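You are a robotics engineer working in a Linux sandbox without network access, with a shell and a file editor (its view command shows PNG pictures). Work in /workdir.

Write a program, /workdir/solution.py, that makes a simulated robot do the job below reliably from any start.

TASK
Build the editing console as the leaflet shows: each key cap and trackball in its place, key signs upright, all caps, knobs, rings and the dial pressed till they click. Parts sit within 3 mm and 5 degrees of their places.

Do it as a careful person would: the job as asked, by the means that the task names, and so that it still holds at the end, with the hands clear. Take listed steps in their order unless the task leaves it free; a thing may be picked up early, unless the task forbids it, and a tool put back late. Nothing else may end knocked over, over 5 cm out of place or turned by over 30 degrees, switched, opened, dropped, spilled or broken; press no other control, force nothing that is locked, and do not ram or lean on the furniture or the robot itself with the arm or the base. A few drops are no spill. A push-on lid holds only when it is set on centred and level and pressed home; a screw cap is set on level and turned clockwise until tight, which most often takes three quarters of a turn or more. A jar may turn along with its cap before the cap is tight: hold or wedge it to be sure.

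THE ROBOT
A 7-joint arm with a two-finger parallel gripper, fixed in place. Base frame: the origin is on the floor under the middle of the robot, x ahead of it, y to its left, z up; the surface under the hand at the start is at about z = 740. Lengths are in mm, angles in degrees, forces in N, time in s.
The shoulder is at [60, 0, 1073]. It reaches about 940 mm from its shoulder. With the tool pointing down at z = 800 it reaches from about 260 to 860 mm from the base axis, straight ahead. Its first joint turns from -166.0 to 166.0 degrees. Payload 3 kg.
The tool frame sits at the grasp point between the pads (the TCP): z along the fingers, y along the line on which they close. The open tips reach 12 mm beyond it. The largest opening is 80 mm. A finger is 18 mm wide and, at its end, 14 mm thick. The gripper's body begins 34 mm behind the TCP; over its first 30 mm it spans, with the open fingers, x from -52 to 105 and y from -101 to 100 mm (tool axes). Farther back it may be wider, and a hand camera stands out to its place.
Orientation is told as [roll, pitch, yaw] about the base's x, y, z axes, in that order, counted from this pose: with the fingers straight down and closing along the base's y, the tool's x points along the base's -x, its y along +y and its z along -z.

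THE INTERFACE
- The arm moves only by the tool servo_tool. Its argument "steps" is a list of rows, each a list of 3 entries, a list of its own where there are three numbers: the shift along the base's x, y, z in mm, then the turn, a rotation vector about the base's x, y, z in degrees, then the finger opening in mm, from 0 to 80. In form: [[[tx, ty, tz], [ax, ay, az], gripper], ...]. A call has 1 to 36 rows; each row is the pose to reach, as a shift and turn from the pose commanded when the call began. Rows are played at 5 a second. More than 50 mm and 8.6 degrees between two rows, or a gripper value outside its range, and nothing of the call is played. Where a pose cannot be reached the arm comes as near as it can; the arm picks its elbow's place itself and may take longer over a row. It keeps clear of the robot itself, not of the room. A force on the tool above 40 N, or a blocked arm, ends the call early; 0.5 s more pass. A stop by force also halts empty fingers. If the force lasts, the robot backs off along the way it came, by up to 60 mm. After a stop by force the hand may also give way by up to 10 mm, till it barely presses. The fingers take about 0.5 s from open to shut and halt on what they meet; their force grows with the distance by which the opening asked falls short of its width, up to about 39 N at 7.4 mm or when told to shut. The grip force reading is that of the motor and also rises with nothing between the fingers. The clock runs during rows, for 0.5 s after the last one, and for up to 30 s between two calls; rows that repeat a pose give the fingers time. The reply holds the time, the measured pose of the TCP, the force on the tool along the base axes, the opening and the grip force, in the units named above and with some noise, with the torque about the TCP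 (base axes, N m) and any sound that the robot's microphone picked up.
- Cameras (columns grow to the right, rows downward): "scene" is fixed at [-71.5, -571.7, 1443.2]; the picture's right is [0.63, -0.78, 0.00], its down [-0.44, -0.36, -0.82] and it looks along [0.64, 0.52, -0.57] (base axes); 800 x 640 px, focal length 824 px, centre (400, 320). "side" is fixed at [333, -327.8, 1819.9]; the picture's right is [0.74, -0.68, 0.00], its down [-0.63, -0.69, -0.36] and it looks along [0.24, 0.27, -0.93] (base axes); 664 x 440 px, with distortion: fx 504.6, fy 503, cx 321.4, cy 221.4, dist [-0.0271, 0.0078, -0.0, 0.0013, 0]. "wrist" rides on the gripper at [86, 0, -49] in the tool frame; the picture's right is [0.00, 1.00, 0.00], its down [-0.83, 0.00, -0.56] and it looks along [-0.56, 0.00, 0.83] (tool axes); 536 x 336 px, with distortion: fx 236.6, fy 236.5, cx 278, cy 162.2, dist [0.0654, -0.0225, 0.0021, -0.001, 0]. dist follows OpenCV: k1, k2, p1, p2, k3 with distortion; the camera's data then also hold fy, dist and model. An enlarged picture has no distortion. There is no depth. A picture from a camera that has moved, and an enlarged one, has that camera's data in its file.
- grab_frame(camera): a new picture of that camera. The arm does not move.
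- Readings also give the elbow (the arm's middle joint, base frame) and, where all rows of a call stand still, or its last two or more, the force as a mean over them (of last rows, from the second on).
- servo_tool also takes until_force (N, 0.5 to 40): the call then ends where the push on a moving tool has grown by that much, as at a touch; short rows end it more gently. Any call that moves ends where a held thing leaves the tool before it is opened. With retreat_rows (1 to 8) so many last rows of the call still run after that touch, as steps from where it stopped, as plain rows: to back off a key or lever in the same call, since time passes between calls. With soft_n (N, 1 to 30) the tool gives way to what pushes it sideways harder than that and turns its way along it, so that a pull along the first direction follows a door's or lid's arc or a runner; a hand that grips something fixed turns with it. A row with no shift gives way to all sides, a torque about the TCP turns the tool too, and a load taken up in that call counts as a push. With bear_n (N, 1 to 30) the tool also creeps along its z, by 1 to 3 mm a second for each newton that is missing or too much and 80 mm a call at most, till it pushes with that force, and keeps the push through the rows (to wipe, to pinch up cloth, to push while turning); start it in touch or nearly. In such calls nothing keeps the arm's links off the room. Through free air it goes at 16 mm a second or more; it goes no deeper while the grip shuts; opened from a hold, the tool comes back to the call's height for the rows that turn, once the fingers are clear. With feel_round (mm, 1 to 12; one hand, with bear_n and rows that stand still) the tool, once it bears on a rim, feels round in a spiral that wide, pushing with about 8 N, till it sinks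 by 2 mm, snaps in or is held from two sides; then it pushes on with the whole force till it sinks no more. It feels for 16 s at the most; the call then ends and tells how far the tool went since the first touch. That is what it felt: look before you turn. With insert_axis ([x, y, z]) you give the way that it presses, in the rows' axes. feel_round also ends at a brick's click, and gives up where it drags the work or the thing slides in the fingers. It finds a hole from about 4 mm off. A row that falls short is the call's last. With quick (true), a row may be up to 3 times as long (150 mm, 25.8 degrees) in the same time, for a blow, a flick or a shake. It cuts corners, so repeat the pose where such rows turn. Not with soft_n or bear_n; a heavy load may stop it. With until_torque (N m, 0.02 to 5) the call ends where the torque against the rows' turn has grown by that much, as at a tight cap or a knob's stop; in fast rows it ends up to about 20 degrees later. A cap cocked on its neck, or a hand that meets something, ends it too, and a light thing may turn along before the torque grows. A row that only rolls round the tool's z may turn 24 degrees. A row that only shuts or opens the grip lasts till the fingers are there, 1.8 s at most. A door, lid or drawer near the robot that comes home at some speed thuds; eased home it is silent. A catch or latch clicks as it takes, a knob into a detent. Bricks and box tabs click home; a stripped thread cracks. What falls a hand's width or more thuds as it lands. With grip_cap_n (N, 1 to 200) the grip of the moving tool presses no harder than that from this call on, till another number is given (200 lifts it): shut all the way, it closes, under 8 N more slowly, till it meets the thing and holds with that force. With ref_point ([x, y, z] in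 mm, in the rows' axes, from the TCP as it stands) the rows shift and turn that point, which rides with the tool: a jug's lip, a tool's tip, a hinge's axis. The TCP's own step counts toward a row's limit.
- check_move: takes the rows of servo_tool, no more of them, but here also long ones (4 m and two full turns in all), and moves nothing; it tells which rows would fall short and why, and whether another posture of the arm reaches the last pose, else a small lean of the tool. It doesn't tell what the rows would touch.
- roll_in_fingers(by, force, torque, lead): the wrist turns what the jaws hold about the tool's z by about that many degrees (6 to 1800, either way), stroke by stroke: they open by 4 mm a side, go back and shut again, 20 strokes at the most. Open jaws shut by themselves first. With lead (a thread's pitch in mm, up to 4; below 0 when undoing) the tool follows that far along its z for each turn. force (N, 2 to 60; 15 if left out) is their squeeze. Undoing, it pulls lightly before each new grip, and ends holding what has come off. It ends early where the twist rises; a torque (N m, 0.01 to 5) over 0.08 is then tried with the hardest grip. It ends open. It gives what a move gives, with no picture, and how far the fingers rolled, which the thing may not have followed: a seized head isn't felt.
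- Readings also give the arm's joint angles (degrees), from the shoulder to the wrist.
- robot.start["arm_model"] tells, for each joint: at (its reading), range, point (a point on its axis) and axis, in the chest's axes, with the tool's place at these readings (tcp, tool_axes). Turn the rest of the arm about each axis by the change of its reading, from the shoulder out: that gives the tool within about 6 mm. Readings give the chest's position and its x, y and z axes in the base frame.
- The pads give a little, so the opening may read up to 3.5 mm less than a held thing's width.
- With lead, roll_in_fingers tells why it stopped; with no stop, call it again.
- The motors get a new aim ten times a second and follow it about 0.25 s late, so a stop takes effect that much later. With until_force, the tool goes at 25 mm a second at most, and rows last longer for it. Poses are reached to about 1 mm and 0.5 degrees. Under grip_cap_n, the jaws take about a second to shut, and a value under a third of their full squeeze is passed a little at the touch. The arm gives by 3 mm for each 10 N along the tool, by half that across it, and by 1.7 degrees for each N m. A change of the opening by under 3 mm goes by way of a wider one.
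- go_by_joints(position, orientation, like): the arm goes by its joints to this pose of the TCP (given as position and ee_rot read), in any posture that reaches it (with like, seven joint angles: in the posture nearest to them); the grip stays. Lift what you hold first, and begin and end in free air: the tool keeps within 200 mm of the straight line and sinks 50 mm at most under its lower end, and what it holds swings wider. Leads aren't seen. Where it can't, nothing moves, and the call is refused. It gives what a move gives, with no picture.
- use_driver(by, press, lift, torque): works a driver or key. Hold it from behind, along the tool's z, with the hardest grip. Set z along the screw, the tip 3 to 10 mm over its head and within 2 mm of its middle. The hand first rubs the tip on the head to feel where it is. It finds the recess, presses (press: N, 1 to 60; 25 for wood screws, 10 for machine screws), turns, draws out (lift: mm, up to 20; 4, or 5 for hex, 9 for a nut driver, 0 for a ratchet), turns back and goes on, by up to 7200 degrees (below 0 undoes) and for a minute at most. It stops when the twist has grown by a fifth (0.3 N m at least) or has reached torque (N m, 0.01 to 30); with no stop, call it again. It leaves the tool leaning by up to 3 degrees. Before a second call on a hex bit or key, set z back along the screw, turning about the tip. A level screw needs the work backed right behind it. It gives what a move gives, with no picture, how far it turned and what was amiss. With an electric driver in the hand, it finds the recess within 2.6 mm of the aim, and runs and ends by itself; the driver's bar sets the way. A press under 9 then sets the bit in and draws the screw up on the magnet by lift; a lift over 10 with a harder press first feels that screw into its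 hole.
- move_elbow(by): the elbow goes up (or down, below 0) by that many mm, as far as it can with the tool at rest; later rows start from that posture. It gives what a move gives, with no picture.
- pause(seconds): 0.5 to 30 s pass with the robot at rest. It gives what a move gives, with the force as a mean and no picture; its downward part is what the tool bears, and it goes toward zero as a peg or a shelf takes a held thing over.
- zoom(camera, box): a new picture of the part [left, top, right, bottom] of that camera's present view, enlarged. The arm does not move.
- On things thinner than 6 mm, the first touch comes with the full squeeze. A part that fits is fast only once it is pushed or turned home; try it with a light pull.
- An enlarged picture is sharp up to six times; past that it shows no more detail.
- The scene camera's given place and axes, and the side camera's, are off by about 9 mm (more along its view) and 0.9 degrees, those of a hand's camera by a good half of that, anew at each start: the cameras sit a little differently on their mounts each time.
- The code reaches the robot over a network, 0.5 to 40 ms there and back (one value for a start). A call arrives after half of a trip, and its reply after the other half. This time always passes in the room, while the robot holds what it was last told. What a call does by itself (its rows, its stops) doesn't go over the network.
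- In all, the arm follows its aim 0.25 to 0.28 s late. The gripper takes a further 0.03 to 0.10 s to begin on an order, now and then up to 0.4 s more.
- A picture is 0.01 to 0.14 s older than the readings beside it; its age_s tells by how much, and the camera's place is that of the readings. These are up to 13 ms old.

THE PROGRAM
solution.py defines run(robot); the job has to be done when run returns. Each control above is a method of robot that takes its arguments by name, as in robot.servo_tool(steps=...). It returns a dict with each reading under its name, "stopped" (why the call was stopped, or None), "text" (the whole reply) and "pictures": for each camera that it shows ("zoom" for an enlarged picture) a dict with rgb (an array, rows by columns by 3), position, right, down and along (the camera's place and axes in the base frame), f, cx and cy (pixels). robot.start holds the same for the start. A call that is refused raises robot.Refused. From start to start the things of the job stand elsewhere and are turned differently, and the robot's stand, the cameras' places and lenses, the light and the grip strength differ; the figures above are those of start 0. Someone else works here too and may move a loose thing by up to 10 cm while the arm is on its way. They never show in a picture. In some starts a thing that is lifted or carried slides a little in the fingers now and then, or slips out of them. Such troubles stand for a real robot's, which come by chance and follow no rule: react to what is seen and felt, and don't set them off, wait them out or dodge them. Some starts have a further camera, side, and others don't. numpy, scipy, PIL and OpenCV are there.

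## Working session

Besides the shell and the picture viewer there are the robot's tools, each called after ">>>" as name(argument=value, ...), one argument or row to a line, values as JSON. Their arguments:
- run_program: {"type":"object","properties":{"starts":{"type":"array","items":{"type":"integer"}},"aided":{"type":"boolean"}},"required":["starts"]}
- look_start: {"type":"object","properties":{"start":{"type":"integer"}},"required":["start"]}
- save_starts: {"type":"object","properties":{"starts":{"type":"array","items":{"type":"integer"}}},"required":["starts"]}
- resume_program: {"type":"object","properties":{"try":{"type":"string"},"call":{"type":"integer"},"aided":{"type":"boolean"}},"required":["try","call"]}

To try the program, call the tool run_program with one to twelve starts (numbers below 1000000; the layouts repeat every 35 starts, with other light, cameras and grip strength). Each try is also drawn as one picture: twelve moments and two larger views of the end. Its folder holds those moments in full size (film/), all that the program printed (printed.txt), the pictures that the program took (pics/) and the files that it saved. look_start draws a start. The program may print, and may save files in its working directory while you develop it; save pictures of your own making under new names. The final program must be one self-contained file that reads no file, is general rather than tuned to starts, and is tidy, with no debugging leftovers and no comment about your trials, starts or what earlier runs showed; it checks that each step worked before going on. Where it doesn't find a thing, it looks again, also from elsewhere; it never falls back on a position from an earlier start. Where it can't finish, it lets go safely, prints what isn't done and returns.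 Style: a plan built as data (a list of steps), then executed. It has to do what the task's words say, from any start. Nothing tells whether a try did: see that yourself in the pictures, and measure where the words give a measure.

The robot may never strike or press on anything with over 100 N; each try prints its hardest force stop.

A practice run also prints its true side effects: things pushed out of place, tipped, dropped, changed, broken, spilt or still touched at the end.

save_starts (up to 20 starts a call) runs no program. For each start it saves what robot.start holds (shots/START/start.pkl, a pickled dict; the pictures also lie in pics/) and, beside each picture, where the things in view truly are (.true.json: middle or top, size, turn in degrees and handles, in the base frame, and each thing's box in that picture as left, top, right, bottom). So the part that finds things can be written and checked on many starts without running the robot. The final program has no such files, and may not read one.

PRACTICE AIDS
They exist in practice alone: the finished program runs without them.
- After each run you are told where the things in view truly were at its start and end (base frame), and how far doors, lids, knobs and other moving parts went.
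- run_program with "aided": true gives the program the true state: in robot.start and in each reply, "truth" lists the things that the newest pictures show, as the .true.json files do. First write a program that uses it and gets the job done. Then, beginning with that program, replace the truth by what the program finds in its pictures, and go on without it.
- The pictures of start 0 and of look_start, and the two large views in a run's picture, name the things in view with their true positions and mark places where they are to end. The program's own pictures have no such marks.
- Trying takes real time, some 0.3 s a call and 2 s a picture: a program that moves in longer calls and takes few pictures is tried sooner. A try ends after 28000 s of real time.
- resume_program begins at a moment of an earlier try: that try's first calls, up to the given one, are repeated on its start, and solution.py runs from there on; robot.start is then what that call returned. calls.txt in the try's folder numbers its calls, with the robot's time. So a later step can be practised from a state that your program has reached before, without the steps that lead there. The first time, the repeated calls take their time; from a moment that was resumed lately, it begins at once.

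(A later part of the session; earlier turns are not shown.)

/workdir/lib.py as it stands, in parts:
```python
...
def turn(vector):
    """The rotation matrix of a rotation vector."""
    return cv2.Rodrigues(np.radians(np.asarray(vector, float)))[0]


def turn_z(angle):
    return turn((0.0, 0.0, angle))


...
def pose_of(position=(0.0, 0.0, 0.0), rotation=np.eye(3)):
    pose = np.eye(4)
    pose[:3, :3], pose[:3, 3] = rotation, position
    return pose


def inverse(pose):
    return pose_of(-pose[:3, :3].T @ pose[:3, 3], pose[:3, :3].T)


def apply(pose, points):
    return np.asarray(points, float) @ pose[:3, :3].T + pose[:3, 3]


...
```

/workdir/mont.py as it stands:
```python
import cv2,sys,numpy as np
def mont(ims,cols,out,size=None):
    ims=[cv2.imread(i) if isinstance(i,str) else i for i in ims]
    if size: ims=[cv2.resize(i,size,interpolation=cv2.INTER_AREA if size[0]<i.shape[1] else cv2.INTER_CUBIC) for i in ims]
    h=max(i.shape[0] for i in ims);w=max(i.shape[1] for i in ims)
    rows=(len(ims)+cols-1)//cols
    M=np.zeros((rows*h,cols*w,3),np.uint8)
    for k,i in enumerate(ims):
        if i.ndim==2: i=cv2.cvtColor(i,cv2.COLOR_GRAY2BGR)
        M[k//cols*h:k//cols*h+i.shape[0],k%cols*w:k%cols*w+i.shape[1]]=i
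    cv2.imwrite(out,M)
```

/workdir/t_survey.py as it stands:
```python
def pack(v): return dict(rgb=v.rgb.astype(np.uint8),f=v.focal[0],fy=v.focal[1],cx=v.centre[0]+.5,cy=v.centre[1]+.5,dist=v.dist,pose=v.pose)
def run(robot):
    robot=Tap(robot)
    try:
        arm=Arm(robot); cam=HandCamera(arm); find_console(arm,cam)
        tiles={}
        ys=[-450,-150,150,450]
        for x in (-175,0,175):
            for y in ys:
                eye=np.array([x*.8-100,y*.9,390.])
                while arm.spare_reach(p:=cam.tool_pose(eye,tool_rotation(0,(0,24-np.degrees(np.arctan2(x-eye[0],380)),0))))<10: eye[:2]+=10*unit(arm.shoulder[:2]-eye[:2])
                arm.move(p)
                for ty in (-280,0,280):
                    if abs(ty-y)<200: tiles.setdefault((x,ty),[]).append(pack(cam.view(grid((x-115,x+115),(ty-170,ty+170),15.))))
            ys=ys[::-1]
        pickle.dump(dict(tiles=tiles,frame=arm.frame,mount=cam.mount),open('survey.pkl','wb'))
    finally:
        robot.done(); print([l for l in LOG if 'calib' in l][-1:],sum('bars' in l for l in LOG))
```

>>> run_program(
  starts=[0,3,6,10,11,12,15,19,23,26,30,31],
)

```text
start 0: the program ran to its end; ended at 54 s after 50 calls; force stops 0; side effects: none; picture: runs/007_start0/film.png
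truly, at the start (base frame, mm): black trackball middle [674.0, -368.0, 757.0], turned 80.0 degrees; grey trackball middle [439.0, -234.0, 757.0], turned 13.0 degrees; white trackball middle [672.0, -279.0, 766.0], turned -29.0 degrees; green key cap middle [605.0, 306.0, 755.0], turned 106.0 degrees; red key cap middle [414.0, 336.0, 746.0], turned 108.0 degrees; yellow key cap middle [667.0, 225.0, 755.0], turned 65.0 degrees; blue key cap middle [632.0, 352.0, 755.0], turned 99.0 degrees; purple key cap middle [540.0, 392.0, 750.0], turned -173.0 degrees; brown key cap middle [738.0, 190.0, 755.0], turned 82.0 degrees; orange key cap middle [758.0, 349.0, 755.0], turned 165.0 degrees; white key cap middle [420.0, 116.0, 746.0], turned 67.0 degrees; teal key cap middle [767.0, 97.0, 755.0], turned 152.0 degrees; pink key cap middle [610.0, 228.0, 755.0], turned -44.0 degrees; silver ball ring middle [591.0, -350.0, 753.0], turned 96.0 degrees; silver ball ring middle [747.0, -281.0, 756.0], turned 139.0 degrees; silver ball ring middle [770.0, -175.0, 756.0], turned -21.0 degrees
truly, at the end (base frame, mm): black trackball middle [674.0, -368.0, 757.0], turned 80.0 degrees; grey trackball middle [439.0, -234.0, 757.0], turned 13.0 degrees; white trackball middle [672.0, -279.0, 766.0], turned -29.0 degrees; green key cap middle [605.0, 306.0, 755.0], turned 106.0 degrees; red key cap middle [414.0, 336.0, 746.0], turned 108.0 degrees; yellow key cap middle [667.0, 225.0, 755.0], turned 65.0 degrees; blue key cap middle [632.0, 352.0, 755.0], turned 99.0 degrees; purple key cap middle [540.0, 392.0, 750.0], turned -173.0 degrees; brown key cap middle [738.0, 190.0, 755.0], turned 82.0 degrees; orange key cap middle [758.0, 349.0, 755.0], turned 165.0 degrees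; white key cap middle [420.0, 116.0, 746.0], turned 67.0 degrees; teal key cap middle [767.0, 97.0, 755.0], turned 152.0 degrees; pink key cap middle [610.0, 228.0, 755.0], turned -44.0 degrees; silver ball ring middle [591.0, -350.0, 753.0], turned 96.0 degrees; silver ball ring middle [747.0, -281.0, 756.0], turned 139.0 degrees; silver ball ring middle [770.0, -175.0, 756.0], turned -21.0 degrees
real 72
['[20] calibration [ 0.34  0.62  7.07  0.2   0.06 -0.05  0.88  1.08  0.35  0.01] 0.11 [10, 8, 7, 9, 7, 7, 10, 10, 10]'] 1

start 3: the program ran to its end; ended at 52 s after 48 calls; force stops 0; side effects: none; picture: runs/007_start3/film.png
truly, at the start (base frame, mm): black trackball middle [479.0, -204.0, 757.0], turned 74.0 degrees; grey trackball middle [765.0, -340.0, 766.0], turned 162.0 degrees; white trackball middle [456.0, -304.0, 757.0], turned 115.0 degrees; green key cap middle [428.0, 139.0, 746.0], turned -113.0 degrees; red key cap middle [745.0, 187.0, 755.0], turned -135.0 degrees; yellow key cap middle [608.0, 166.0, 755.0], turned 137.0 degrees; blue key cap middle [711.0, 127.0, 755.0], turned -144.0 degrees; purple key cap middle [421.0, 81.0, 746.0], turned 150.0 degrees; brown key cap middle [816.0, -107.0, 755.0], turned 27.0 degrees; orange key cap middle [833.0, 15.0, 755.0], turned 177.0 degrees; white key cap middle [498.0, -17.0, 746.0], turned -62.0 degrees; teal key cap middle [587.0, 230.0, 751.0], turned 173.0 degrees; pink key cap middle [543.0, -107.0, 751.0], turned 163.0 degrees; silver ball ring middle [563.0, -411.0, 756.0], turned -18.0 degrees; silver ball ring middle [466.0, -498.0, 747.0], turned 31.0 degrees; silver ball ring middle [807.0, -414.0, 756.0], turned 73.0 degrees
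truly, at the end (base frame, mm): black trackball middle [479.0, -204.0, 757.0], turned 74.0 degrees; grey trackball middle [765.0, -340.0, 766.0], turned 162.0 degrees; white trackball middle [456.0, -304.0, 757.0], turned 115.0 degrees; green key cap middle [428.0, 139.0, 746.0], turned -113.0 degrees; red key cap middle [745.0, 187.0, 755.0], turned -135.0 degrees; yellow key cap middle [608.0, 166.0, 755.0], turned 137.0 degrees; blue key cap middle [711.0, 127.0, 755.0], turned -144.0 degrees; purple key cap middle [421.0, 81.0, 746.0], turned 150.0 degrees; brown key cap middle [816.0, -107.0, 755.0], turned 27.0 degrees; orange key cap middle [833.0, 15.0, 755.0], turned 177.0 degrees; white key cap middle [498.0, -17.0, 746.0], turned -62.0 degrees; teal key cap middle [587.0, 230.0, 751.0], turned 173.0 degrees; pink key cap middle [543.0, -107.0, 751.0], turned 163.0 degrees; silver ball ring middle [563.0, -411.0, 756.0], turned -18.0 degrees; silver ball ring middle [466.0, -498.0, 747.0], turned 31.0 degrees; silver ball ring middle [807.0, -414.0, 756.0], turned 73.0 degrees
real 77
['[18] calibration [-3.04 -6.08 -9.63  0.14  0.04  0.11 -9.34 -1.85 -0.14  0.03] 0.19 [8, 8, 8, 8, 7, 10, 10, 8]'] 1

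start 6: the program ran to its end; ended at 53 s after 48 calls; force stops 0; side effects: none; picture: runs/007_start6/film.png
truly, at the start (base frame, mm): black trackball middle [704.0, -336.0, 766.0], turned -88.0 degrees; grey trackball middle [664.0, -274.0, 766.0], turned 180.0 degrees; white trackball middle [562.0, -19.0, 757.0], turned 82.0 degrees; green key cap middle [695.0, 245.0, 755.0], turned -68.0 degrees; red key cap middle [884.0, 103.0, 755.0], turned 139.0 degrees; yellow key cap middle [828.0, 281.0, 755.0], turned 77.0 degrees; blue key cap middle [658.0, 166.0, 755.0], turned 21.0 degrees; purple key cap middle [595.0, 312.0, 751.0], turned 101.0 degrees; brown key cap middle [634.0, 336.0, 750.0], turned 159.0 degrees; orange key cap middle [875.0, -2.0, 755.0], turned 57.0 degrees; white key cap middle [618.0, 254.0, 755.0], turned 92.0 degrees; teal key cap middle [792.0, 240.0, 755.0], turned 37.0 degrees; pink key cap middle [502.0, 317.0, 746.0], turned -62.0 degrees; silver ball ring middle [652.0, -412.0, 747.0], turned 13.0 degrees; silver ball ring middle [470.0, -213.0, 747.0], turned 59.0 degrees; silver ball ring middle [788.0, -361.0, 756.0], turned 102.0 degrees
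truly, at the end (base frame, mm): black trackball middle [704.0, -336.0, 766.0], turned -88.0 degrees; grey trackball middle [664.0, -274.0, 766.0], turned 180.0 degrees; white trackball middle [562.0, -19.0, 757.0], turned 82.0 degrees; green key cap middle [695.0, 245.0, 755.0], turned -68.0 degrees; red key cap middle [884.0, 103.0, 755.0], turned 139.0 degrees; yellow key cap middle [828.0, 281.0, 755.0], turned 77.0 degrees; blue key cap middle [658.0, 166.0, 755.0], turned 21.0 degrees; purple key cap middle [595.0, 312.0, 751.0], turned 101.0 degrees; brown key cap middle [634.0, 336.0, 750.0], turned 159.0 degrees; orange key cap middle [875.0, -2.0, 755.0], turned 57.0 degrees; white key cap middle [618.0, 254.0, 755.0], turned 92.0 degrees; teal key cap middle [792.0, 240.0, 755.0], turned 37.0 degrees; pink key cap middle [502.0, 317.0, 746.0], turned -62.0 degrees; silver ball ring middle [652.0, -412.0, 747.0], turned 13.0 degrees; silver ball ring middle [470.0, -213.0, 747.0], turned 59.0 degrees; silver ball ring middle [788.0, -361.0, 756.0], turned 102.0 degrees
real 72
['[18] calibration [-2.51 -5.13  9.34  0.01 -0.37  0.46 -2.92 -3.37 -0.24  0.02] 0.15 [6, 7, 9, 8, 7, 10, 10, 10]'] 1

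start 10: the program ran to its end; ended at 53 s after 48 calls; force stops 0; side effects: none; picture: runs/007_start10/film.png
truly, at the start (base frame, mm): black trackball middle [767.0, -421.0, 757.0], turned 81.0 degrees; grey trackball middle [502.0, -332.0, 757.0], turned 159.0 degrees; white trackball middle [524.0, -167.0, 757.0], turned 84.0 degrees; green key cap middle [426.0, 189.0, 746.0], turned -170.0 degrees; red key cap middle [494.0, 117.0, 746.0], turned -18.0 degrees; yellow key cap middle [610.0, 234.0, 755.0], turned -157.0 degrees; blue key cap middle [524.0, 29.0, 746.0], turned -23.0 degrees; purple key cap middle [452.0, 2.0, 746.0], turned -82.0 degrees; brown key cap middle [701.0, 305.0, 755.0], turned 39.0 degrees; orange key cap middle [826.0, -27.0, 755.0], turned 152.0 degrees; white key cap middle [763.0, 328.0, 751.0], turned -180.0 degrees; teal key cap middle [660.0, 280.0, 755.0], turned -80.0 degrees; pink key cap middle [800.0, 91.0, 755.0], turned 148.0 degrees; silver ball ring middle [493.0, -72.0, 747.0], turned 67.0 degrees; silver ball ring middle [537.0, -257.0, 753.0], turned 113.0 degrees; silver ball ring middle [527.0, -406.0, 747.0], turned -71.0 degrees
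truly, at the end (base frame, mm): black trackball middle [767.0, -421.0, 757.0], turned 81.0 degrees; grey trackball middle [502.0, -332.0, 757.0], turned 159.0 degrees; white trackball middle [524.0, -167.0, 757.0], turned 84.0 degrees; green key cap middle [426.0, 189.0, 746.0], turned -170.0 degrees; red key cap middle [494.0, 117.0, 746.0], turned -18.0 degrees; yellow key cap middle [610.0, 234.0, 755.0], turned -157.0 degrees; blue key cap middle [524.0, 29.0, 746.0], turned -23.0 degrees; purple key cap middle [452.0, 2.0, 746.0], turned -82.0 degrees; brown key cap middle [701.0, 305.0, 755.0], turned 39.0 degrees; orange key cap middle [826.0, -27.0, 755.0], turned 152.0 degrees; white key cap middle [763.0, 328.0, 751.0], turned -180.0 degrees; teal key cap middle [660.0, 280.0, 755.0], turned -80.0 degrees; pink key cap middle [800.0, 91.0, 755.0], turned 148.0 degrees; silver ball ring middle [493.0, -72.0, 747.0], turned 67.0 degrees; silver ball ring middle [537.0, -257.0, 753.0], turned 113.0 degrees; silver ball ring middle [527.0, -406.0, 747.0], turned -71.0 degrees
real 74
['[18] calibration [ 4.48 -0.39 -1.3   0.21 -0.23  0.27 -2.54  3.67  0.08  0.06] 0.21 [6, 7, 9, 8, 7, 10, 10, 9]'] 1

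start 11: the program ran to its end; ended at 54 s after 48 calls; force stops 0; side effects: none; picture: runs/007_start11/film.png
truly, at the start (base frame, mm): black trackball middle [742.0, 426.0, 757.0], turned 42.0 degrees; grey trackball middle [472.0, 716.0, 766.0], turned -119.0 degrees; white trackball middle [166.0, 478.0, 757.0], turned 39.0 degrees; green key cap middle [228.0, 493.0, 746.0], turned -119.0 degrees; red key cap middle [67.0, 797.0, 755.0], turned 6.0 degrees; yellow key cap middle [123.0, 654.0, 753.0], turned -20.0 degrees; blue key cap middle [143.0, 588.0, 746.0], turned -65.0 degrees; purple key cap middle [134.0, 845.0, 755.0], turned -134.0 degrees; brown key cap middle [376.0, 798.0, 755.0], turned 22.0 degrees; orange key cap middle [115.0, 745.0, 755.0], turned 78.0 degrees; white key cap middle [395.0, 762.0, 755.0], turned 29.0 degrees; teal key cap middle [406.0, 713.0, 755.0], turned 146.0 degrees; pink key cap middle [24.0, 740.0, 750.0], turned -72.0 degrees; silver ball ring middle [556.0, 295.0, 756.0], turned -100.0 degrees; silver ball ring middle [636.0, 361.0, 753.0], turned 95.0 degrees; silver ball ring middle [556.0, 444.0, 756.0], turned 132.0 degrees
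truly, at the end (base frame, mm): black trackball middle [742.0, 426.0, 757.0], turned 42.0 degrees; grey trackball middle [472.0, 716.0, 766.0], turned -119.0 degrees; white trackball middle [166.0, 478.0, 757.0], turned 39.0 degrees; green key cap middle [228.0, 493.0, 746.0], turned -119.0 degrees; red key cap middle [67.0, 797.0, 755.0], turned 6.0 degrees; yellow key cap middle [123.0, 654.0, 753.0], turned -20.0 degrees; blue key cap middle [143.0, 588.0, 746.0], turned -65.0 degrees; purple key cap middle [134.0, 845.0, 755.0], turned -134.0 degrees; brown key cap middle [376.0, 798.0, 755.0], turned 22.0 degrees; orange key cap middle [115.0, 745.0, 755.0], turned 78.0 degrees; white key cap middle [395.0, 762.0, 755.0], turned 29.0 degrees; teal key cap middle [406.0, 713.0, 755.0], turned 146.0 degrees; pink key cap middle [24.0, 740.0, 750.0], turned -72.0 degrees; silver ball ring middle [556.0, 295.0, 756.0], turned -100.0 degrees; silver ball ring middle [636.0, 361.0, 753.0], turned 95.0 degrees; silver ball ring middle [556.0, 444.0, 756.0], turned 132.0 degrees
real 76
['[18] calibration [ 9.16 -0.09 -6.77  0.3  -0.14 -0.16 -4.    8.31 -0.09 -0.01] 0.14 [8, 7, 10, 9, 6, 10, 10, 10]'] 1

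start 12: the program ran to its end; ended at 55 s after 50 calls; force stops 0; side effects: none; picture: runs/007_start12/film.png
truly, at the start (base frame, mm): black trackball middle [551.0, -324.0, 766.0], turned -155.0 degrees; grey trackball middle [447.0, -259.0, 757.0], turned 108.0 degrees; white trackball middle [356.0, -255.0, 757.0], turned -45.0 degrees; green key cap middle [635.0, 203.0, 755.0], turned 123.0 degrees; red key cap middle [770.0, -80.0, 755.0], turned 137.0 degrees; yellow key cap middle [767.0, 66.0, 755.0], turned -8.0 degrees; blue key cap middle [336.0, 155.0, 746.0], turned -22.0 degrees; purple key cap middle [636.0, 288.0, 750.0], turned -3.0 degrees; brown key cap middle [718.0, 197.0, 755.0], turned 81.0 degrees; orange key cap middle [453.0, -31.0, 746.0], turned 65.0 degrees; white key cap middle [571.0, 126.0, 755.0], turned -17.0 degrees; teal key cap middle [429.0, 122.0, 746.0], turned -101.0 degrees; pink key cap middle [492.0, 206.0, 751.0], turned 113.0 degrees; silver ball ring middle [532.0, -445.0, 753.0], turned -143.0 degrees; silver ball ring middle [422.0, -117.0, 747.0], turned 119.0 degrees; silver ball ring middle [752.0, -364.0, 756.0], turned -139.0 degrees
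truly, at the end (base frame, mm): black trackball middle [551.0, -324.0, 766.0], turned -155.0 degrees; grey trackball middle [447.0, -259.0, 757.0], turned 108.0 degrees; white trackball middle [356.0, -255.0, 757.0], turned -45.0 degrees; green key cap middle [635.0, 203.0, 755.0], turned 123.0 degrees; red key cap middle [770.0, -80.0, 755.0], turned 137.0 degrees; yellow key cap middle [767.0, 66.0, 755.0], turned -8.0 degrees; blue key cap middle [336.0, 155.0, 746.0], turned -22.0 degrees; purple key cap middle [636.0, 288.0, 750.0], turned -3.0 degrees; brown key cap middle [718.0, 197.0, 755.0], turned 81.0 degrees; orange key cap middle [453.0, -31.0, 746.0], turned 65.0 degrees; white key cap middle [571.0, 126.0, 755.0], turned -17.0 degrees; teal key cap middle [429.0, 122.0, 746.0], turned -101.0 degrees; pink key cap middle [492.0, 206.0, 751.0], turned 113.0 degrees; silver ball ring middle [532.0, -445.0, 753.0], turned -143.0 degrees; silver ball ring middle [422.0, -117.0, 747.0], turned 119.0 degrees; silver ball ring middle [752.0, -364.0, 756.0], turned -139.0 degrees
real 79
['[20] calibration [ 1.36 -4.64 -4.28  0.44 -0.08 -0.01 -6.93 -1.17  0.07  0.03] 0.23 [10, 8, 7, 9, 8, 7, 10, 10, 8]'] 1

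start 15: the program ran to its end; ended at 54 s after 50 calls; force stops 0; side effects: none; picture: runs/007_start15/film.png
truly, at the start (base frame, mm): black trackball middle [695.0, -504.0, 757.0], turned -41.0 degrees; grey trackball middle [454.0, -318.0, 757.0], turned -112.0 degrees; white trackball middle [466.0, -101.0, 757.0], turned -96.0 degrees; green key cap middle [599.0, 58.0, 755.0], turned -99.0 degrees; red key cap middle [451.0, 188.0, 746.0], turned -13.0 degrees; yellow key cap middle [488.0, 92.0, 750.0], turned 153.0 degrees; blue key cap middle [689.0, 84.0, 755.0], turned -165.0 degrees; purple key cap middle [915.0, 224.0, 746.0], turned -121.0 degrees; brown key cap middle [439.0, 86.0, 746.0], turned 102.0 degrees; orange key cap middle [589.0, 209.0, 755.0], turned 53.0 degrees; white key cap middle [785.0, -58.0, 755.0], turned -150.0 degrees; teal key cap middle [755.0, 5.0, 755.0], turned 66.0 degrees; pink key cap middle [456.0, 31.0, 746.0], turned 119.0 degrees; silver ball ring middle [376.0, -320.0, 747.0], turned 1.0 degrees; silver ball ring middle [579.0, -493.0, 754.0], turned -87.0 degrees; silver ball ring middle [741.0, -395.0, 756.0], turned -76.0 degrees
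truly, at the end (base frame, mm): black trackball middle [695.0, -504.0, 757.0], turned -41.0 degrees; grey trackball middle [454.0, -318.0, 757.0], turned -112.0 degrees; white trackball middle [466.0, -101.0, 757.0], turned -96.0 degrees; green key cap middle [599.0, 58.0, 755.0], turned -99.0 degrees; red key cap middle [451.0, 188.0, 746.0], turned -13.0 degrees; yellow key cap middle [488.0, 92.0, 750.0], turned 153.0 degrees; blue key cap middle [689.0, 84.0, 755.0], turned -165.0 degrees; purple key cap middle [915.0, 224.0, 746.0], turned -121.0 degrees; brown key cap middle [439.0, 86.0, 746.0], turned 102.0 degrees; orange key cap middle [589.0, 209.0, 755.0], turned 53.0 degrees; white key cap middle [785.0, -58.0, 755.0], turned -150.0 degrees; teal key cap middle [755.0, 5.0, 755.0], turned 66.0 degrees; pink key cap middle [456.0, 31.0, 746.0], turned 119.0 degrees; silver ball ring middle [376.0, -320.0, 747.0], turned 1.0 degrees; silver ball ring middle [579.0, -493.0, 754.0], turned -87.0 degrees; silver ball ring middle [741.0, -395.0, 756.0], turned -76.0 degrees
real 76
['[20] calibration [-3.21  0.78  0.   -0.22 -0.12 -0.67  3.98 -4.54  0.06  1.08] 0.14 [9, 6, 7, 9, 8, 7, 10, 10, 9]'] 1

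start 19: the program ran to its end; ended at 54 s after 50 calls; force stops 0; side effects: none; picture: runs/007_start19/film.png
truly, at the start (base frame, mm): black trackball middle [435.0, -72.0, 757.0], turned 90.0 degrees; grey trackball middle [760.0, -507.0, 757.0], turned -105.0 degrees; white trackball middle [455.0, -518.0, 757.0], turned 165.0 degrees; green key cap middle [800.0, -174.0, 754.0], turned 124.0 degrees; red key cap middle [538.0, 238.0, 750.0], turned -160.0 degrees; yellow key cap middle [508.0, 88.0, 755.0], turned -93.0 degrees; blue key cap middle [701.0, 148.0, 755.0], turned 97.0 degrees; purple key cap middle [698.0, 193.0, 755.0], turned 15.0 degrees; brown key cap middle [773.0, -107.0, 755.0], turned 81.0 degrees; orange key cap middle [351.0, 113.0, 746.0], turned -129.0 degrees; white key cap middle [750.0, 41.0, 755.0], turned -6.0 degrees; teal key cap middle [659.0, 191.0, 755.0], turned 153.0 degrees; pink key cap middle [743.0, -7.0, 755.0], turned 163.0 degrees; silver ball ring middle [647.0, -499.0, 753.0], turned 154.0 degrees; silver ball ring middle [354.0, -309.0, 747.0], turned 57.0 degrees; silver ball ring middle [740.0, -430.0, 756.0], turned -90.0 degrees
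truly, at the end (base frame, mm): black trackball middle [435.0, -72.0, 757.0], turned 90.0 degrees; grey trackball middle [760.0, -507.0, 757.0], turned -105.0 degrees; white trackball middle [455.0, -518.0, 757.0], turned 165.0 degrees; green key cap middle [800.0, -174.0, 754.0], turned 124.0 degrees; red key cap middle [538.0, 238.0, 750.0], turned -160.0 degrees; yellow key cap middle [508.0, 88.0, 755.0], turned -93.0 degrees; blue key cap middle [701.0, 148.0, 755.0], turned 97.0 degrees; purple key cap middle [698.0, 193.0, 755.0], turned 15.0 degrees; brown key cap middle [773.0, -107.0, 755.0], turned 81.0 degrees; orange key cap middle [351.0, 113.0, 746.0], turned -129.0 degrees; white key cap middle [750.0, 41.0, 755.0], turned -6.0 degrees; teal key cap middle [659.0, 191.0, 755.0], turned 153.0 degrees; pink key cap middle [743.0, -7.0, 755.0], turned 163.0 degrees; silver ball ring middle [647.0, -499.0, 753.0], turned 154.0 degrees; silver ball ring middle [354.0, -309.0, 747.0], turned 57.0 degrees; silver ball ring middle [740.0, -430.0, 756.0], turned -90.0 degrees
real 75
['[20] calibration [  0.52  -2.32 -17.72   0.07   0.03  -0.23  -7.74   0.34   0.15   0.01] 0.19 [10, 8, 7, 9, 7, 7, 10, 10, 8]'] 1

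start 23: the program ran to its end; ended at 55 s after 50 calls; force stops 0; side effects: none; picture: runs/007_start23/film.png
truly, at the start (base frame, mm): black trackball middle [432.0, -311.0, 757.0], turned -150.0 degrees; grey trackball middle [737.0, -381.0, 766.0], turned -24.0 degrees; white trackball middle [428.0, -433.0, 757.0], turned -115.0 degrees; green key cap middle [562.0, 235.0, 750.0], turned -147.0 degrees; red key cap middle [453.0, -193.0, 746.0], turned -23.0 degrees; yellow key cap middle [663.0, 149.0, 755.0], turned 10.0 degrees; blue key cap middle [468.0, -5.0, 746.0], turned 47.0 degrees; purple key cap middle [509.0, 229.0, 751.0], turned 93.0 degrees; brown key cap middle [573.0, 68.0, 755.0], turned 3.0 degrees; orange key cap middle [469.0, 38.0, 746.0], turned 75.0 degrees; white key cap middle [585.0, 120.0, 755.0], turned -75.0 degrees; teal key cap middle [743.0, -154.0, 755.0], turned -31.0 degrees; pink key cap middle [672.0, 205.0, 755.0], turned -179.0 degrees; silver ball ring middle [561.0, -467.0, 756.0], turned -176.0 degrees; silver ball ring middle [645.0, -430.0, 756.0], turned -90.0 degrees; silver ball ring middle [750.0, -464.0, 756.0], turned 29.0 degrees
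truly, at the end (base frame, mm): black trackball middle [432.0, -311.0, 757.0], turned -150.0 degrees; grey trackball middle [737.0, -381.0, 766.0], turned -24.0 degrees; white trackball middle [428.0, -433.0, 757.0], turned -115.0 degrees; green key cap middle [562.0, 235.0, 750.0], turned -147.0 degrees; red key cap middle [453.0, -193.0, 746.0], turned -23.0 degrees; yellow key cap middle [663.0, 149.0, 755.0], turned 10.0 degrees; blue key cap middle [468.0, -5.0, 746.0], turned 47.0 degrees; purple key cap middle [509.0, 229.0, 751.0], turned 93.0 degrees; brown key cap middle [573.0, 68.0, 755.0], turned 3.0 degrees; orange key cap middle [469.0, 38.0, 746.0], turned 75.0 degrees; white key cap middle [585.0, 120.0, 755.0], turned -75.0 degrees; teal key cap middle [743.0, -154.0, 755.0], turned -31.0 degrees; pink key cap middle [672.0, 205.0, 755.0], turned -179.0 degrees; silver ball ring middle [561.0, -467.0, 756.0], turned -176.0 degrees; silver ball ring middle [645.0, -430.0, 756.0], turned -90.0 degrees; silver ball ring middle [750.0, -464.0, 756.0], turned 29.0 degrees
real 87
['[20] calibration [ 3.82 -2.   -1.08 -0.33 -0.3  -0.68  0.91 -0.98 -0.27  0.99] 0.19 [9, 6, 7, 9, 7, 6, 10, 10, 8]'] 1

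start 26: the program ran to its end; ended at 53 s after 48 calls; force stops 0; side effects: none; picture: runs/007_start26/film.png
truly, at the start (base frame, mm): black trackball middle [750.0, -234.0, 766.0], turned 86.0 degrees; grey trackball middle [871.0, -185.0, 766.0], turned -177.0 degrees; white trackball middle [545.0, -121.0, 757.0], turned -156.0 degrees; green key cap middle [674.0, 299.0, 755.0], turned -137.0 degrees; red key cap middle [867.0, 14.0, 755.0], turned -108.0 degrees; yellow key cap middle [661.0, 163.0, 755.0], turned -155.0 degrees; blue key cap middle [581.0, -63.0, 746.0], turned -158.0 degrees; purple key cap middle [887.0, 76.0, 755.0], turned 157.0 degrees; brown key cap middle [560.0, 155.0, 746.0], turned 11.0 degrees; orange key cap middle [583.0, 237.0, 750.0], turned -111.0 degrees; white key cap middle [526.0, 11.0, 746.0], turned -81.0 degrees; teal key cap middle [661.0, 212.0, 755.0], turned 154.0 degrees; pink key cap middle [540.0, 84.0, 746.0], turned -95.0 degrees; silver ball ring middle [597.0, -373.0, 753.0], turned -64.0 degrees; silver ball ring middle [748.0, -428.0, 747.0], turned -96.0 degrees; silver ball ring middle [852.0, -376.0, 756.0], turned -97.0 degrees
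truly, at the end (base frame, mm): black trackball middle [750.0, -234.0, 766.0], turned 86.0 degrees; grey trackball middle [871.0, -185.0, 766.0], turned -177.0 degrees; white trackball middle [545.0, -121.0, 757.0], turned -156.0 degrees; green key cap middle [674.0, 299.0, 755.0], turned -137.0 degrees; red key cap middle [867.0, 14.0, 755.0], turned -108.0 degrees; yellow key cap middle [661.0, 163.0, 755.0], turned -155.0 degrees; blue key cap middle [581.0, -63.0, 746.0], turned -158.0 degrees; purple key cap middle [887.0, 76.0, 755.0], turned 157.0 degrees; brown key cap middle [560.0, 155.0, 746.0], turned 11.0 degrees; orange key cap middle [583.0, 237.0, 750.0], turned -111.0 degrees; white key cap middle [526.0, 11.0, 746.0], turned -81.0 degrees; teal key cap middle [661.0, 212.0, 755.0], turned 154.0 degrees; pink key cap middle [540.0, 84.0, 746.0], turned -95.0 degrees; silver ball ring middle [597.0, -373.0, 753.0], turned -64.0 degrees; silver ball ring middle [748.0, -428.0, 747.0], turned -96.0 degrees; silver ball ring middle [852.0, -376.0, 756.0], turned -97.0 degrees
real 75
['[18] calibration [ 4.97  0.68  2.   -0.28 -0.09  0.07  3.53  3.22  0.11  0.02] 0.11 [8, 7, 9, 8, 6, 10, 10, 8]'] 1

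start 30: the program ran to its end; ended at 55 s after 50 calls; force stops 0; side effects: none; picture: runs/007_start30/film.png
truly, at the start (base frame, mm): black trackball middle [583.0, -237.0, 766.0], turned 76.0 degrees; grey trackball middle [660.0, -222.0, 766.0], turned 178.0 degrees; white trackball middle [450.0, -230.0, 757.0], turned 161.0 degrees; green key cap middle [737.0, -50.0, 755.0], turned 12.0 degrees; red key cap middle [496.0, 305.0, 752.0], turned 65.0 degrees; yellow key cap middle [781.0, 58.0, 755.0], turned -87.0 degrees; blue key cap middle [651.0, 218.0, 755.0], turned -167.0 degrees; purple key cap middle [723.0, 165.0, 755.0], turned -134.0 degrees; brown key cap middle [749.0, 118.0, 755.0], turned 117.0 degrees; orange key cap middle [800.0, -58.0, 753.0], turned -119.0 degrees; white key cap middle [691.0, 221.0, 755.0], turned -162.0 degrees; teal key cap middle [489.0, 245.0, 750.0], turned 72.0 degrees; pink key cap middle [543.0, 175.0, 755.0], turned 9.0 degrees; silver ball ring middle [622.0, -363.0, 756.0], turned 75.0 degrees; silver ball ring middle [401.0, -332.0, 747.0], turned 48.0 degrees; silver ball ring middle [710.0, -297.0, 756.0], turned -98.0 degrees
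truly, at the end (base frame, mm): black trackball middle [583.0, -237.0, 766.0], turned 76.0 degrees; grey trackball middle [660.0, -222.0, 766.0], turned 178.0 degrees; white trackball middle [450.0, -230.0, 757.0], turned 161.0 degrees; green key cap middle [737.0, -50.0, 755.0], turned 12.0 degrees; red key cap middle [496.0, 305.0, 752.0], turned 65.0 degrees; yellow key cap middle [781.0, 58.0, 755.0], turned -87.0 degrees; blue key cap middle [651.0, 218.0, 755.0], turned -167.0 degrees; purple key cap middle [723.0, 165.0, 755.0], turned -134.0 degrees; brown key cap middle [749.0, 118.0, 755.0], turned 117.0 degrees; orange key cap middle [800.0, -58.0, 753.0], turned -119.0 degrees; white key cap middle [691.0, 221.0, 755.0], turned -162.0 degrees; teal key cap middle [489.0, 245.0, 750.0], turned 72.0 degrees; pink key cap middle [543.0, 175.0, 755.0], turned 9.0 degrees; silver ball ring middle [622.0, -363.0, 756.0], turned 75.0 degrees; silver ball ring middle [401.0, -332.0, 747.0], turned 48.0 degrees; silver ball ring middle [710.0, -297.0, 756.0], turned -98.0 degrees
real 80
['[20] calibration [-0.85  1.5  -3.05 -0.26  0.39 -0.02  3.32  2.31 -0.39 -0.01] 0.19 [10, 8, 7, 9, 8, 7, 10, 10, 8]'] 1

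start 31: the program ran to its end; ended at 53 s after 48 calls; force stops 0; side effects: none; picture: runs/007_start31/film.png
truly, at the start (base frame, mm): black trackball middle [851.0, 118.0, 757.0], turned -38.0 degrees; grey trackball middle [767.0, 25.0, 757.0], turned 133.0 degrees; white trackball middle [427.0, 258.0, 757.0], turned 134.0 degrees; green key cap middle [380.0, 489.0, 755.0], turned 27.0 degrees; red key cap middle [339.0, 440.0, 754.0], turned 88.0 degrees; yellow key cap middle [419.0, 717.0, 755.0], turned 68.0 degrees; blue key cap middle [576.0, 602.0, 755.0], turned 9.0 degrees; purple key cap middle [375.0, 623.0, 755.0], turned 169.0 degrees; brown key cap middle [378.0, 569.0, 755.0], turned 139.0 degrees; orange key cap middle [694.0, 479.0, 755.0], turned 101.0 degrees; white key cap middle [607.0, 504.0, 755.0], turned 43.0 degrees; teal key cap middle [421.0, 511.0, 755.0], turned 115.0 degrees; pink key cap middle [451.0, 622.0, 755.0], turned 0.0 degrees; silver ball ring middle [737.0, 143.0, 756.0], turned -121.0 degrees; silver ball ring middle [917.0, 180.0, 747.0], turned 135.0 degrees; silver ball ring middle [863.0, 255.0, 756.0], turned -45.0 degrees
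truly, at the end (base frame, mm): black trackball middle [851.0, 118.0, 757.0], turned -38.0 degrees; grey trackball middle [767.0, 25.0, 757.0], turned 133.0 degrees; white trackball middle [427.0, 258.0, 757.0], turned 134.0 degrees; green key cap middle [380.0, 489.0, 755.0], turned 27.0 degrees; red key cap middle [339.0, 440.0, 754.0], turned 88.0 degrees; yellow key cap middle [419.0, 717.0, 755.0], turned 68.0 degrees; blue key cap middle [576.0, 602.0, 755.0], turned 9.0 degrees; purple key cap middle [375.0, 623.0, 755.0], turned 169.0 degrees; brown key cap middle [378.0, 569.0, 755.0], turned 139.0 degrees; orange key cap middle [694.0, 479.0, 755.0], turned 101.0 degrees; white key cap middle [607.0, 504.0, 755.0], turned 43.0 degrees; teal key cap middle [421.0, 511.0, 755.0], turned 115.0 degrees; pink key cap middle [451.0, 622.0, 755.0], turned 0.0 degrees; silver ball ring middle [737.0, 143.0, 756.0], turned -121.0 degrees; silver ball ring middle [917.0, 180.0, 747.0], turned 135.0 degrees; silver ball ring middle [863.0, 255.0, 756.0], turned -45.0 degrees
real 76
['[18] calibration [-3.37 -0.54  1.1   0.46 -0.83 -0.45 -2.66 -8.73  0.37 -0.03] 0.14 [6, 8, 9, 8, 7, 10, 10, 8]'] 1
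```

```bash
cd /workdir
cat > c2.py <<'E'
from lib import *
import glob
for f in sorted(glob.glob('runs/007*/calib.pkl')):
    S,rd,frame,given=pickle.load(open(f,'rb'))
    def mis(x,mode):
        out=[]
        for G,(p,bars,px) in zip(given,S):
            G=G.copy()
            if mode&1: G[:3,:3]=turn(x[10:13])@G[:3,:3]
            l=apply(inverse(G@pose_of(x[:3],turn(x[3:6])))@pose_of(x[6:9],turn_z(x[9])),bars*(1+(x[14:17]/100 if mode&4 else 0)*np.array([1,1,0])))
            out.append(l[:,:2]/l[:,2:]*p['f']*(1+(x[13]/100 if mode&2 else 0))+[p['cx']-.5,p['cy']-.5]-px)
        return out
    print(f)
    for mode in (0,1,2,4):
        s=least_squares(lambda x:np.r_[np.concatenate(mis(x,mode)).ravel(),x*1e-3],np.zeros(17),loss='soft_l1',f_scale=.3)
        r=mis(s.x,mode); print('  ',mode,s.x[:16],'rms %.2f  between %.2f'%(np.concatenate(r).std(),np.std([a.mean(0) for a in r])))
    if 'start12' in f: break
E
python3 c2.py
```

```text
runs/007_start0/calib.pkl
   0 [ 0.35  0.62  7.07  0.21  0.06 -0.05  0.87  1.1   0.36  0.01  0.    0.    0.    0.    0.    0.  ] rms 0.53  between 0.22
   1 [ 0.28  0.54  7.07  0.19  0.06 -0.    0.78  1.03  0.3   0.   -0.02  0.03  0.04  0.    0.    0.  ] rms 0.53  between 0.21
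   2 [ 0.37  0.63  7.32  0.21  0.06 -0.05  0.87  1.1   0.37  0.01 -0.    0.    0.   -0.14  0.    0.  ] rms 0.53  between 0.22
   4 [ 0.34  0.6   7.05  0.2   0.06 -0.05  0.86  1.07  0.36  0.    0.    0.   -0.    0.    0.03  0.05] rms 0.53  between 0.21
runs/007_start10/calib.pkl
   0 [ 4.39 -0.36 -1.27  0.23 -0.22  0.27 -2.57  3.65  0.08  0.05  0.    0.    0.    0.    0.    0.  ] rms 0.86  between 0.25
   1 [ 4.19 -0.56 -1.28  0.19 -0.11  0.23 -2.65  3.44 -0.02  0.03 -0.06  0.02 -0.09  0.    0.    0.  ] rms 0.87  between 0.22
   2 [ 4.44 -0.3  -0.37  0.25 -0.23  0.27 -2.57  3.65  0.07  0.06  0.    0.    0.   -0.44  0.    0.  ] rms 0.84  between 0.24
   4 [ 4.34 -0.37 -1.24  0.23 -0.2   0.27 -2.54  3.61  0.07  0.04  0.   -0.    0.   -0.   -0.12  0.09] rms 0.85  between 0.23
runs/007_start11/calib.pkl
   0 [ 9.18 -0.07 -6.76  0.31 -0.14 -0.16 -4.    8.3  -0.09 -0.    0.    0.    0.    0.    0.    0.  ] rms 0.61  between 0.25
   1 [ 9.42  0.18 -6.79  0.36 -0.16 -0.26 -3.64  8.45  0.15  0.    0.05 -0.11 -0.08  0.    0.    0.  ] rms 0.57  between 0.15
   2 [ 9.22 -0.05 -6.17  0.32 -0.15 -0.16 -4.    8.29 -0.08  0.01  0.    0.    0.   -0.3   0.    0.  ] rms 0.60  between 0.25
   4 [ 9.16 -0.09 -6.76  0.3  -0.14 -0.16 -4.    8.28 -0.09 -0.01 -0.    0.    0.    0.   -0.01  0.07] rms 0.61  between 0.25
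runs/007_start12/calib.pkl
   0 [ 1.31 -4.56 -4.26  0.46 -0.06 -0.01 -6.93 -1.15  0.09  0.04  0.    0.    0.    0.    0.    0.  ] rms 0.99  between 0.52
   1 [ 1.55 -4.39 -4.27  0.5  -0.16  0.   -6.99 -0.86  0.15  0.06  0.09  0.02  0.07  0.    0.    0.  ] rms 0.97  between 0.47
   2 [ 1.33 -4.56 -3.78  0.46 -0.07 -0.01 -6.93 -1.14  0.11  0.05  0.    0.    0.   -0.26  0.    0.  ] rms 0.99  between 0.52
   4 [ 1.29 -4.57 -4.27  0.46 -0.06 -0.01 -6.93 -1.17  0.08  0.04  0.   -0.   -0.   -0.   -0.03  0.08] rms 1.00  between 0.52
```

```bash
cd /workdir; cat >> c2.py <<'E'
from mont import mont
ims=[]
for (p,bars,px),rr in zip(S,r):
    print(np.round(rr,1).T)
    im=p['rgb'][...,::-1].copy()
    ims.append(im)
mont(ims,3,'v/m1.png')
E
python3 c2.py | tail -18
```

```text
[[-0.2 -0.7 -0.8 -2.7 -1.2 -0.1 -0.4 -0.6 -1.5 -1.2]
 [-0.2 -0.  -0.1  0.1  0.   0.1 -0.1 -0.1 -0.  -0.1]]
[[ 0.9  5.1  0.5 -0.1  4.8  0.8  0.2 -0.4]
 [-0.1  0.6  0.1  0.3  1.  -0.2 -0.1  0. ]]
[[-0.8 -0.2 -0.   0.5 -0.2 -0.3 -0.1]
 [-0.1 -0.5 -0.3 -0.9 -0.5 -0.1 -0.5]]
[[-0.4  0.1 -0.4 -4.1  0.8 -0.1 -1.4  0.4 -0.1]
 [-0.5 -0.5 -0.3 -0.3 -0.1 -0.3 -0.3 -0.2 -0.3]]
[[ 0.6 -0.1  0.4 -3.5 -2.9  0.   0.1 -0.2]
 [ 0.7  0.3  0.5  0.9  0.7  0.1  0.3  0.3]]
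[[ 0.1  0.3 -0.  -0.1  0.  -0.   0. ]
 [ 0.1  0.1  0.2  0.3  0.2  0.3  0.3]]
[[-0.   0.1  0.3  0.2  0.3 -0.2  0.1  0.3  0.3  0.4]
 [ 0.   0.  -0.1  0.  -0.1  0.3  0.1 -0.  -0.  -0.1]]
[[ 0.4  0.3  0.3  0.1  0.   0.4  0.5  0.4 -0.9  0.4]
 [ 0.4  0.2 -0.2 -0.8 -0.6  0.4  0.2 -0.3 -3.  -0.3]]
[[ 0.3  0.1 -0.4 -0.2  4.6 -0.4 -0.4  0. ]
 [-0.1 -0.   0.  -0.1 -2.3  0.3  0.2  0. ]]
```

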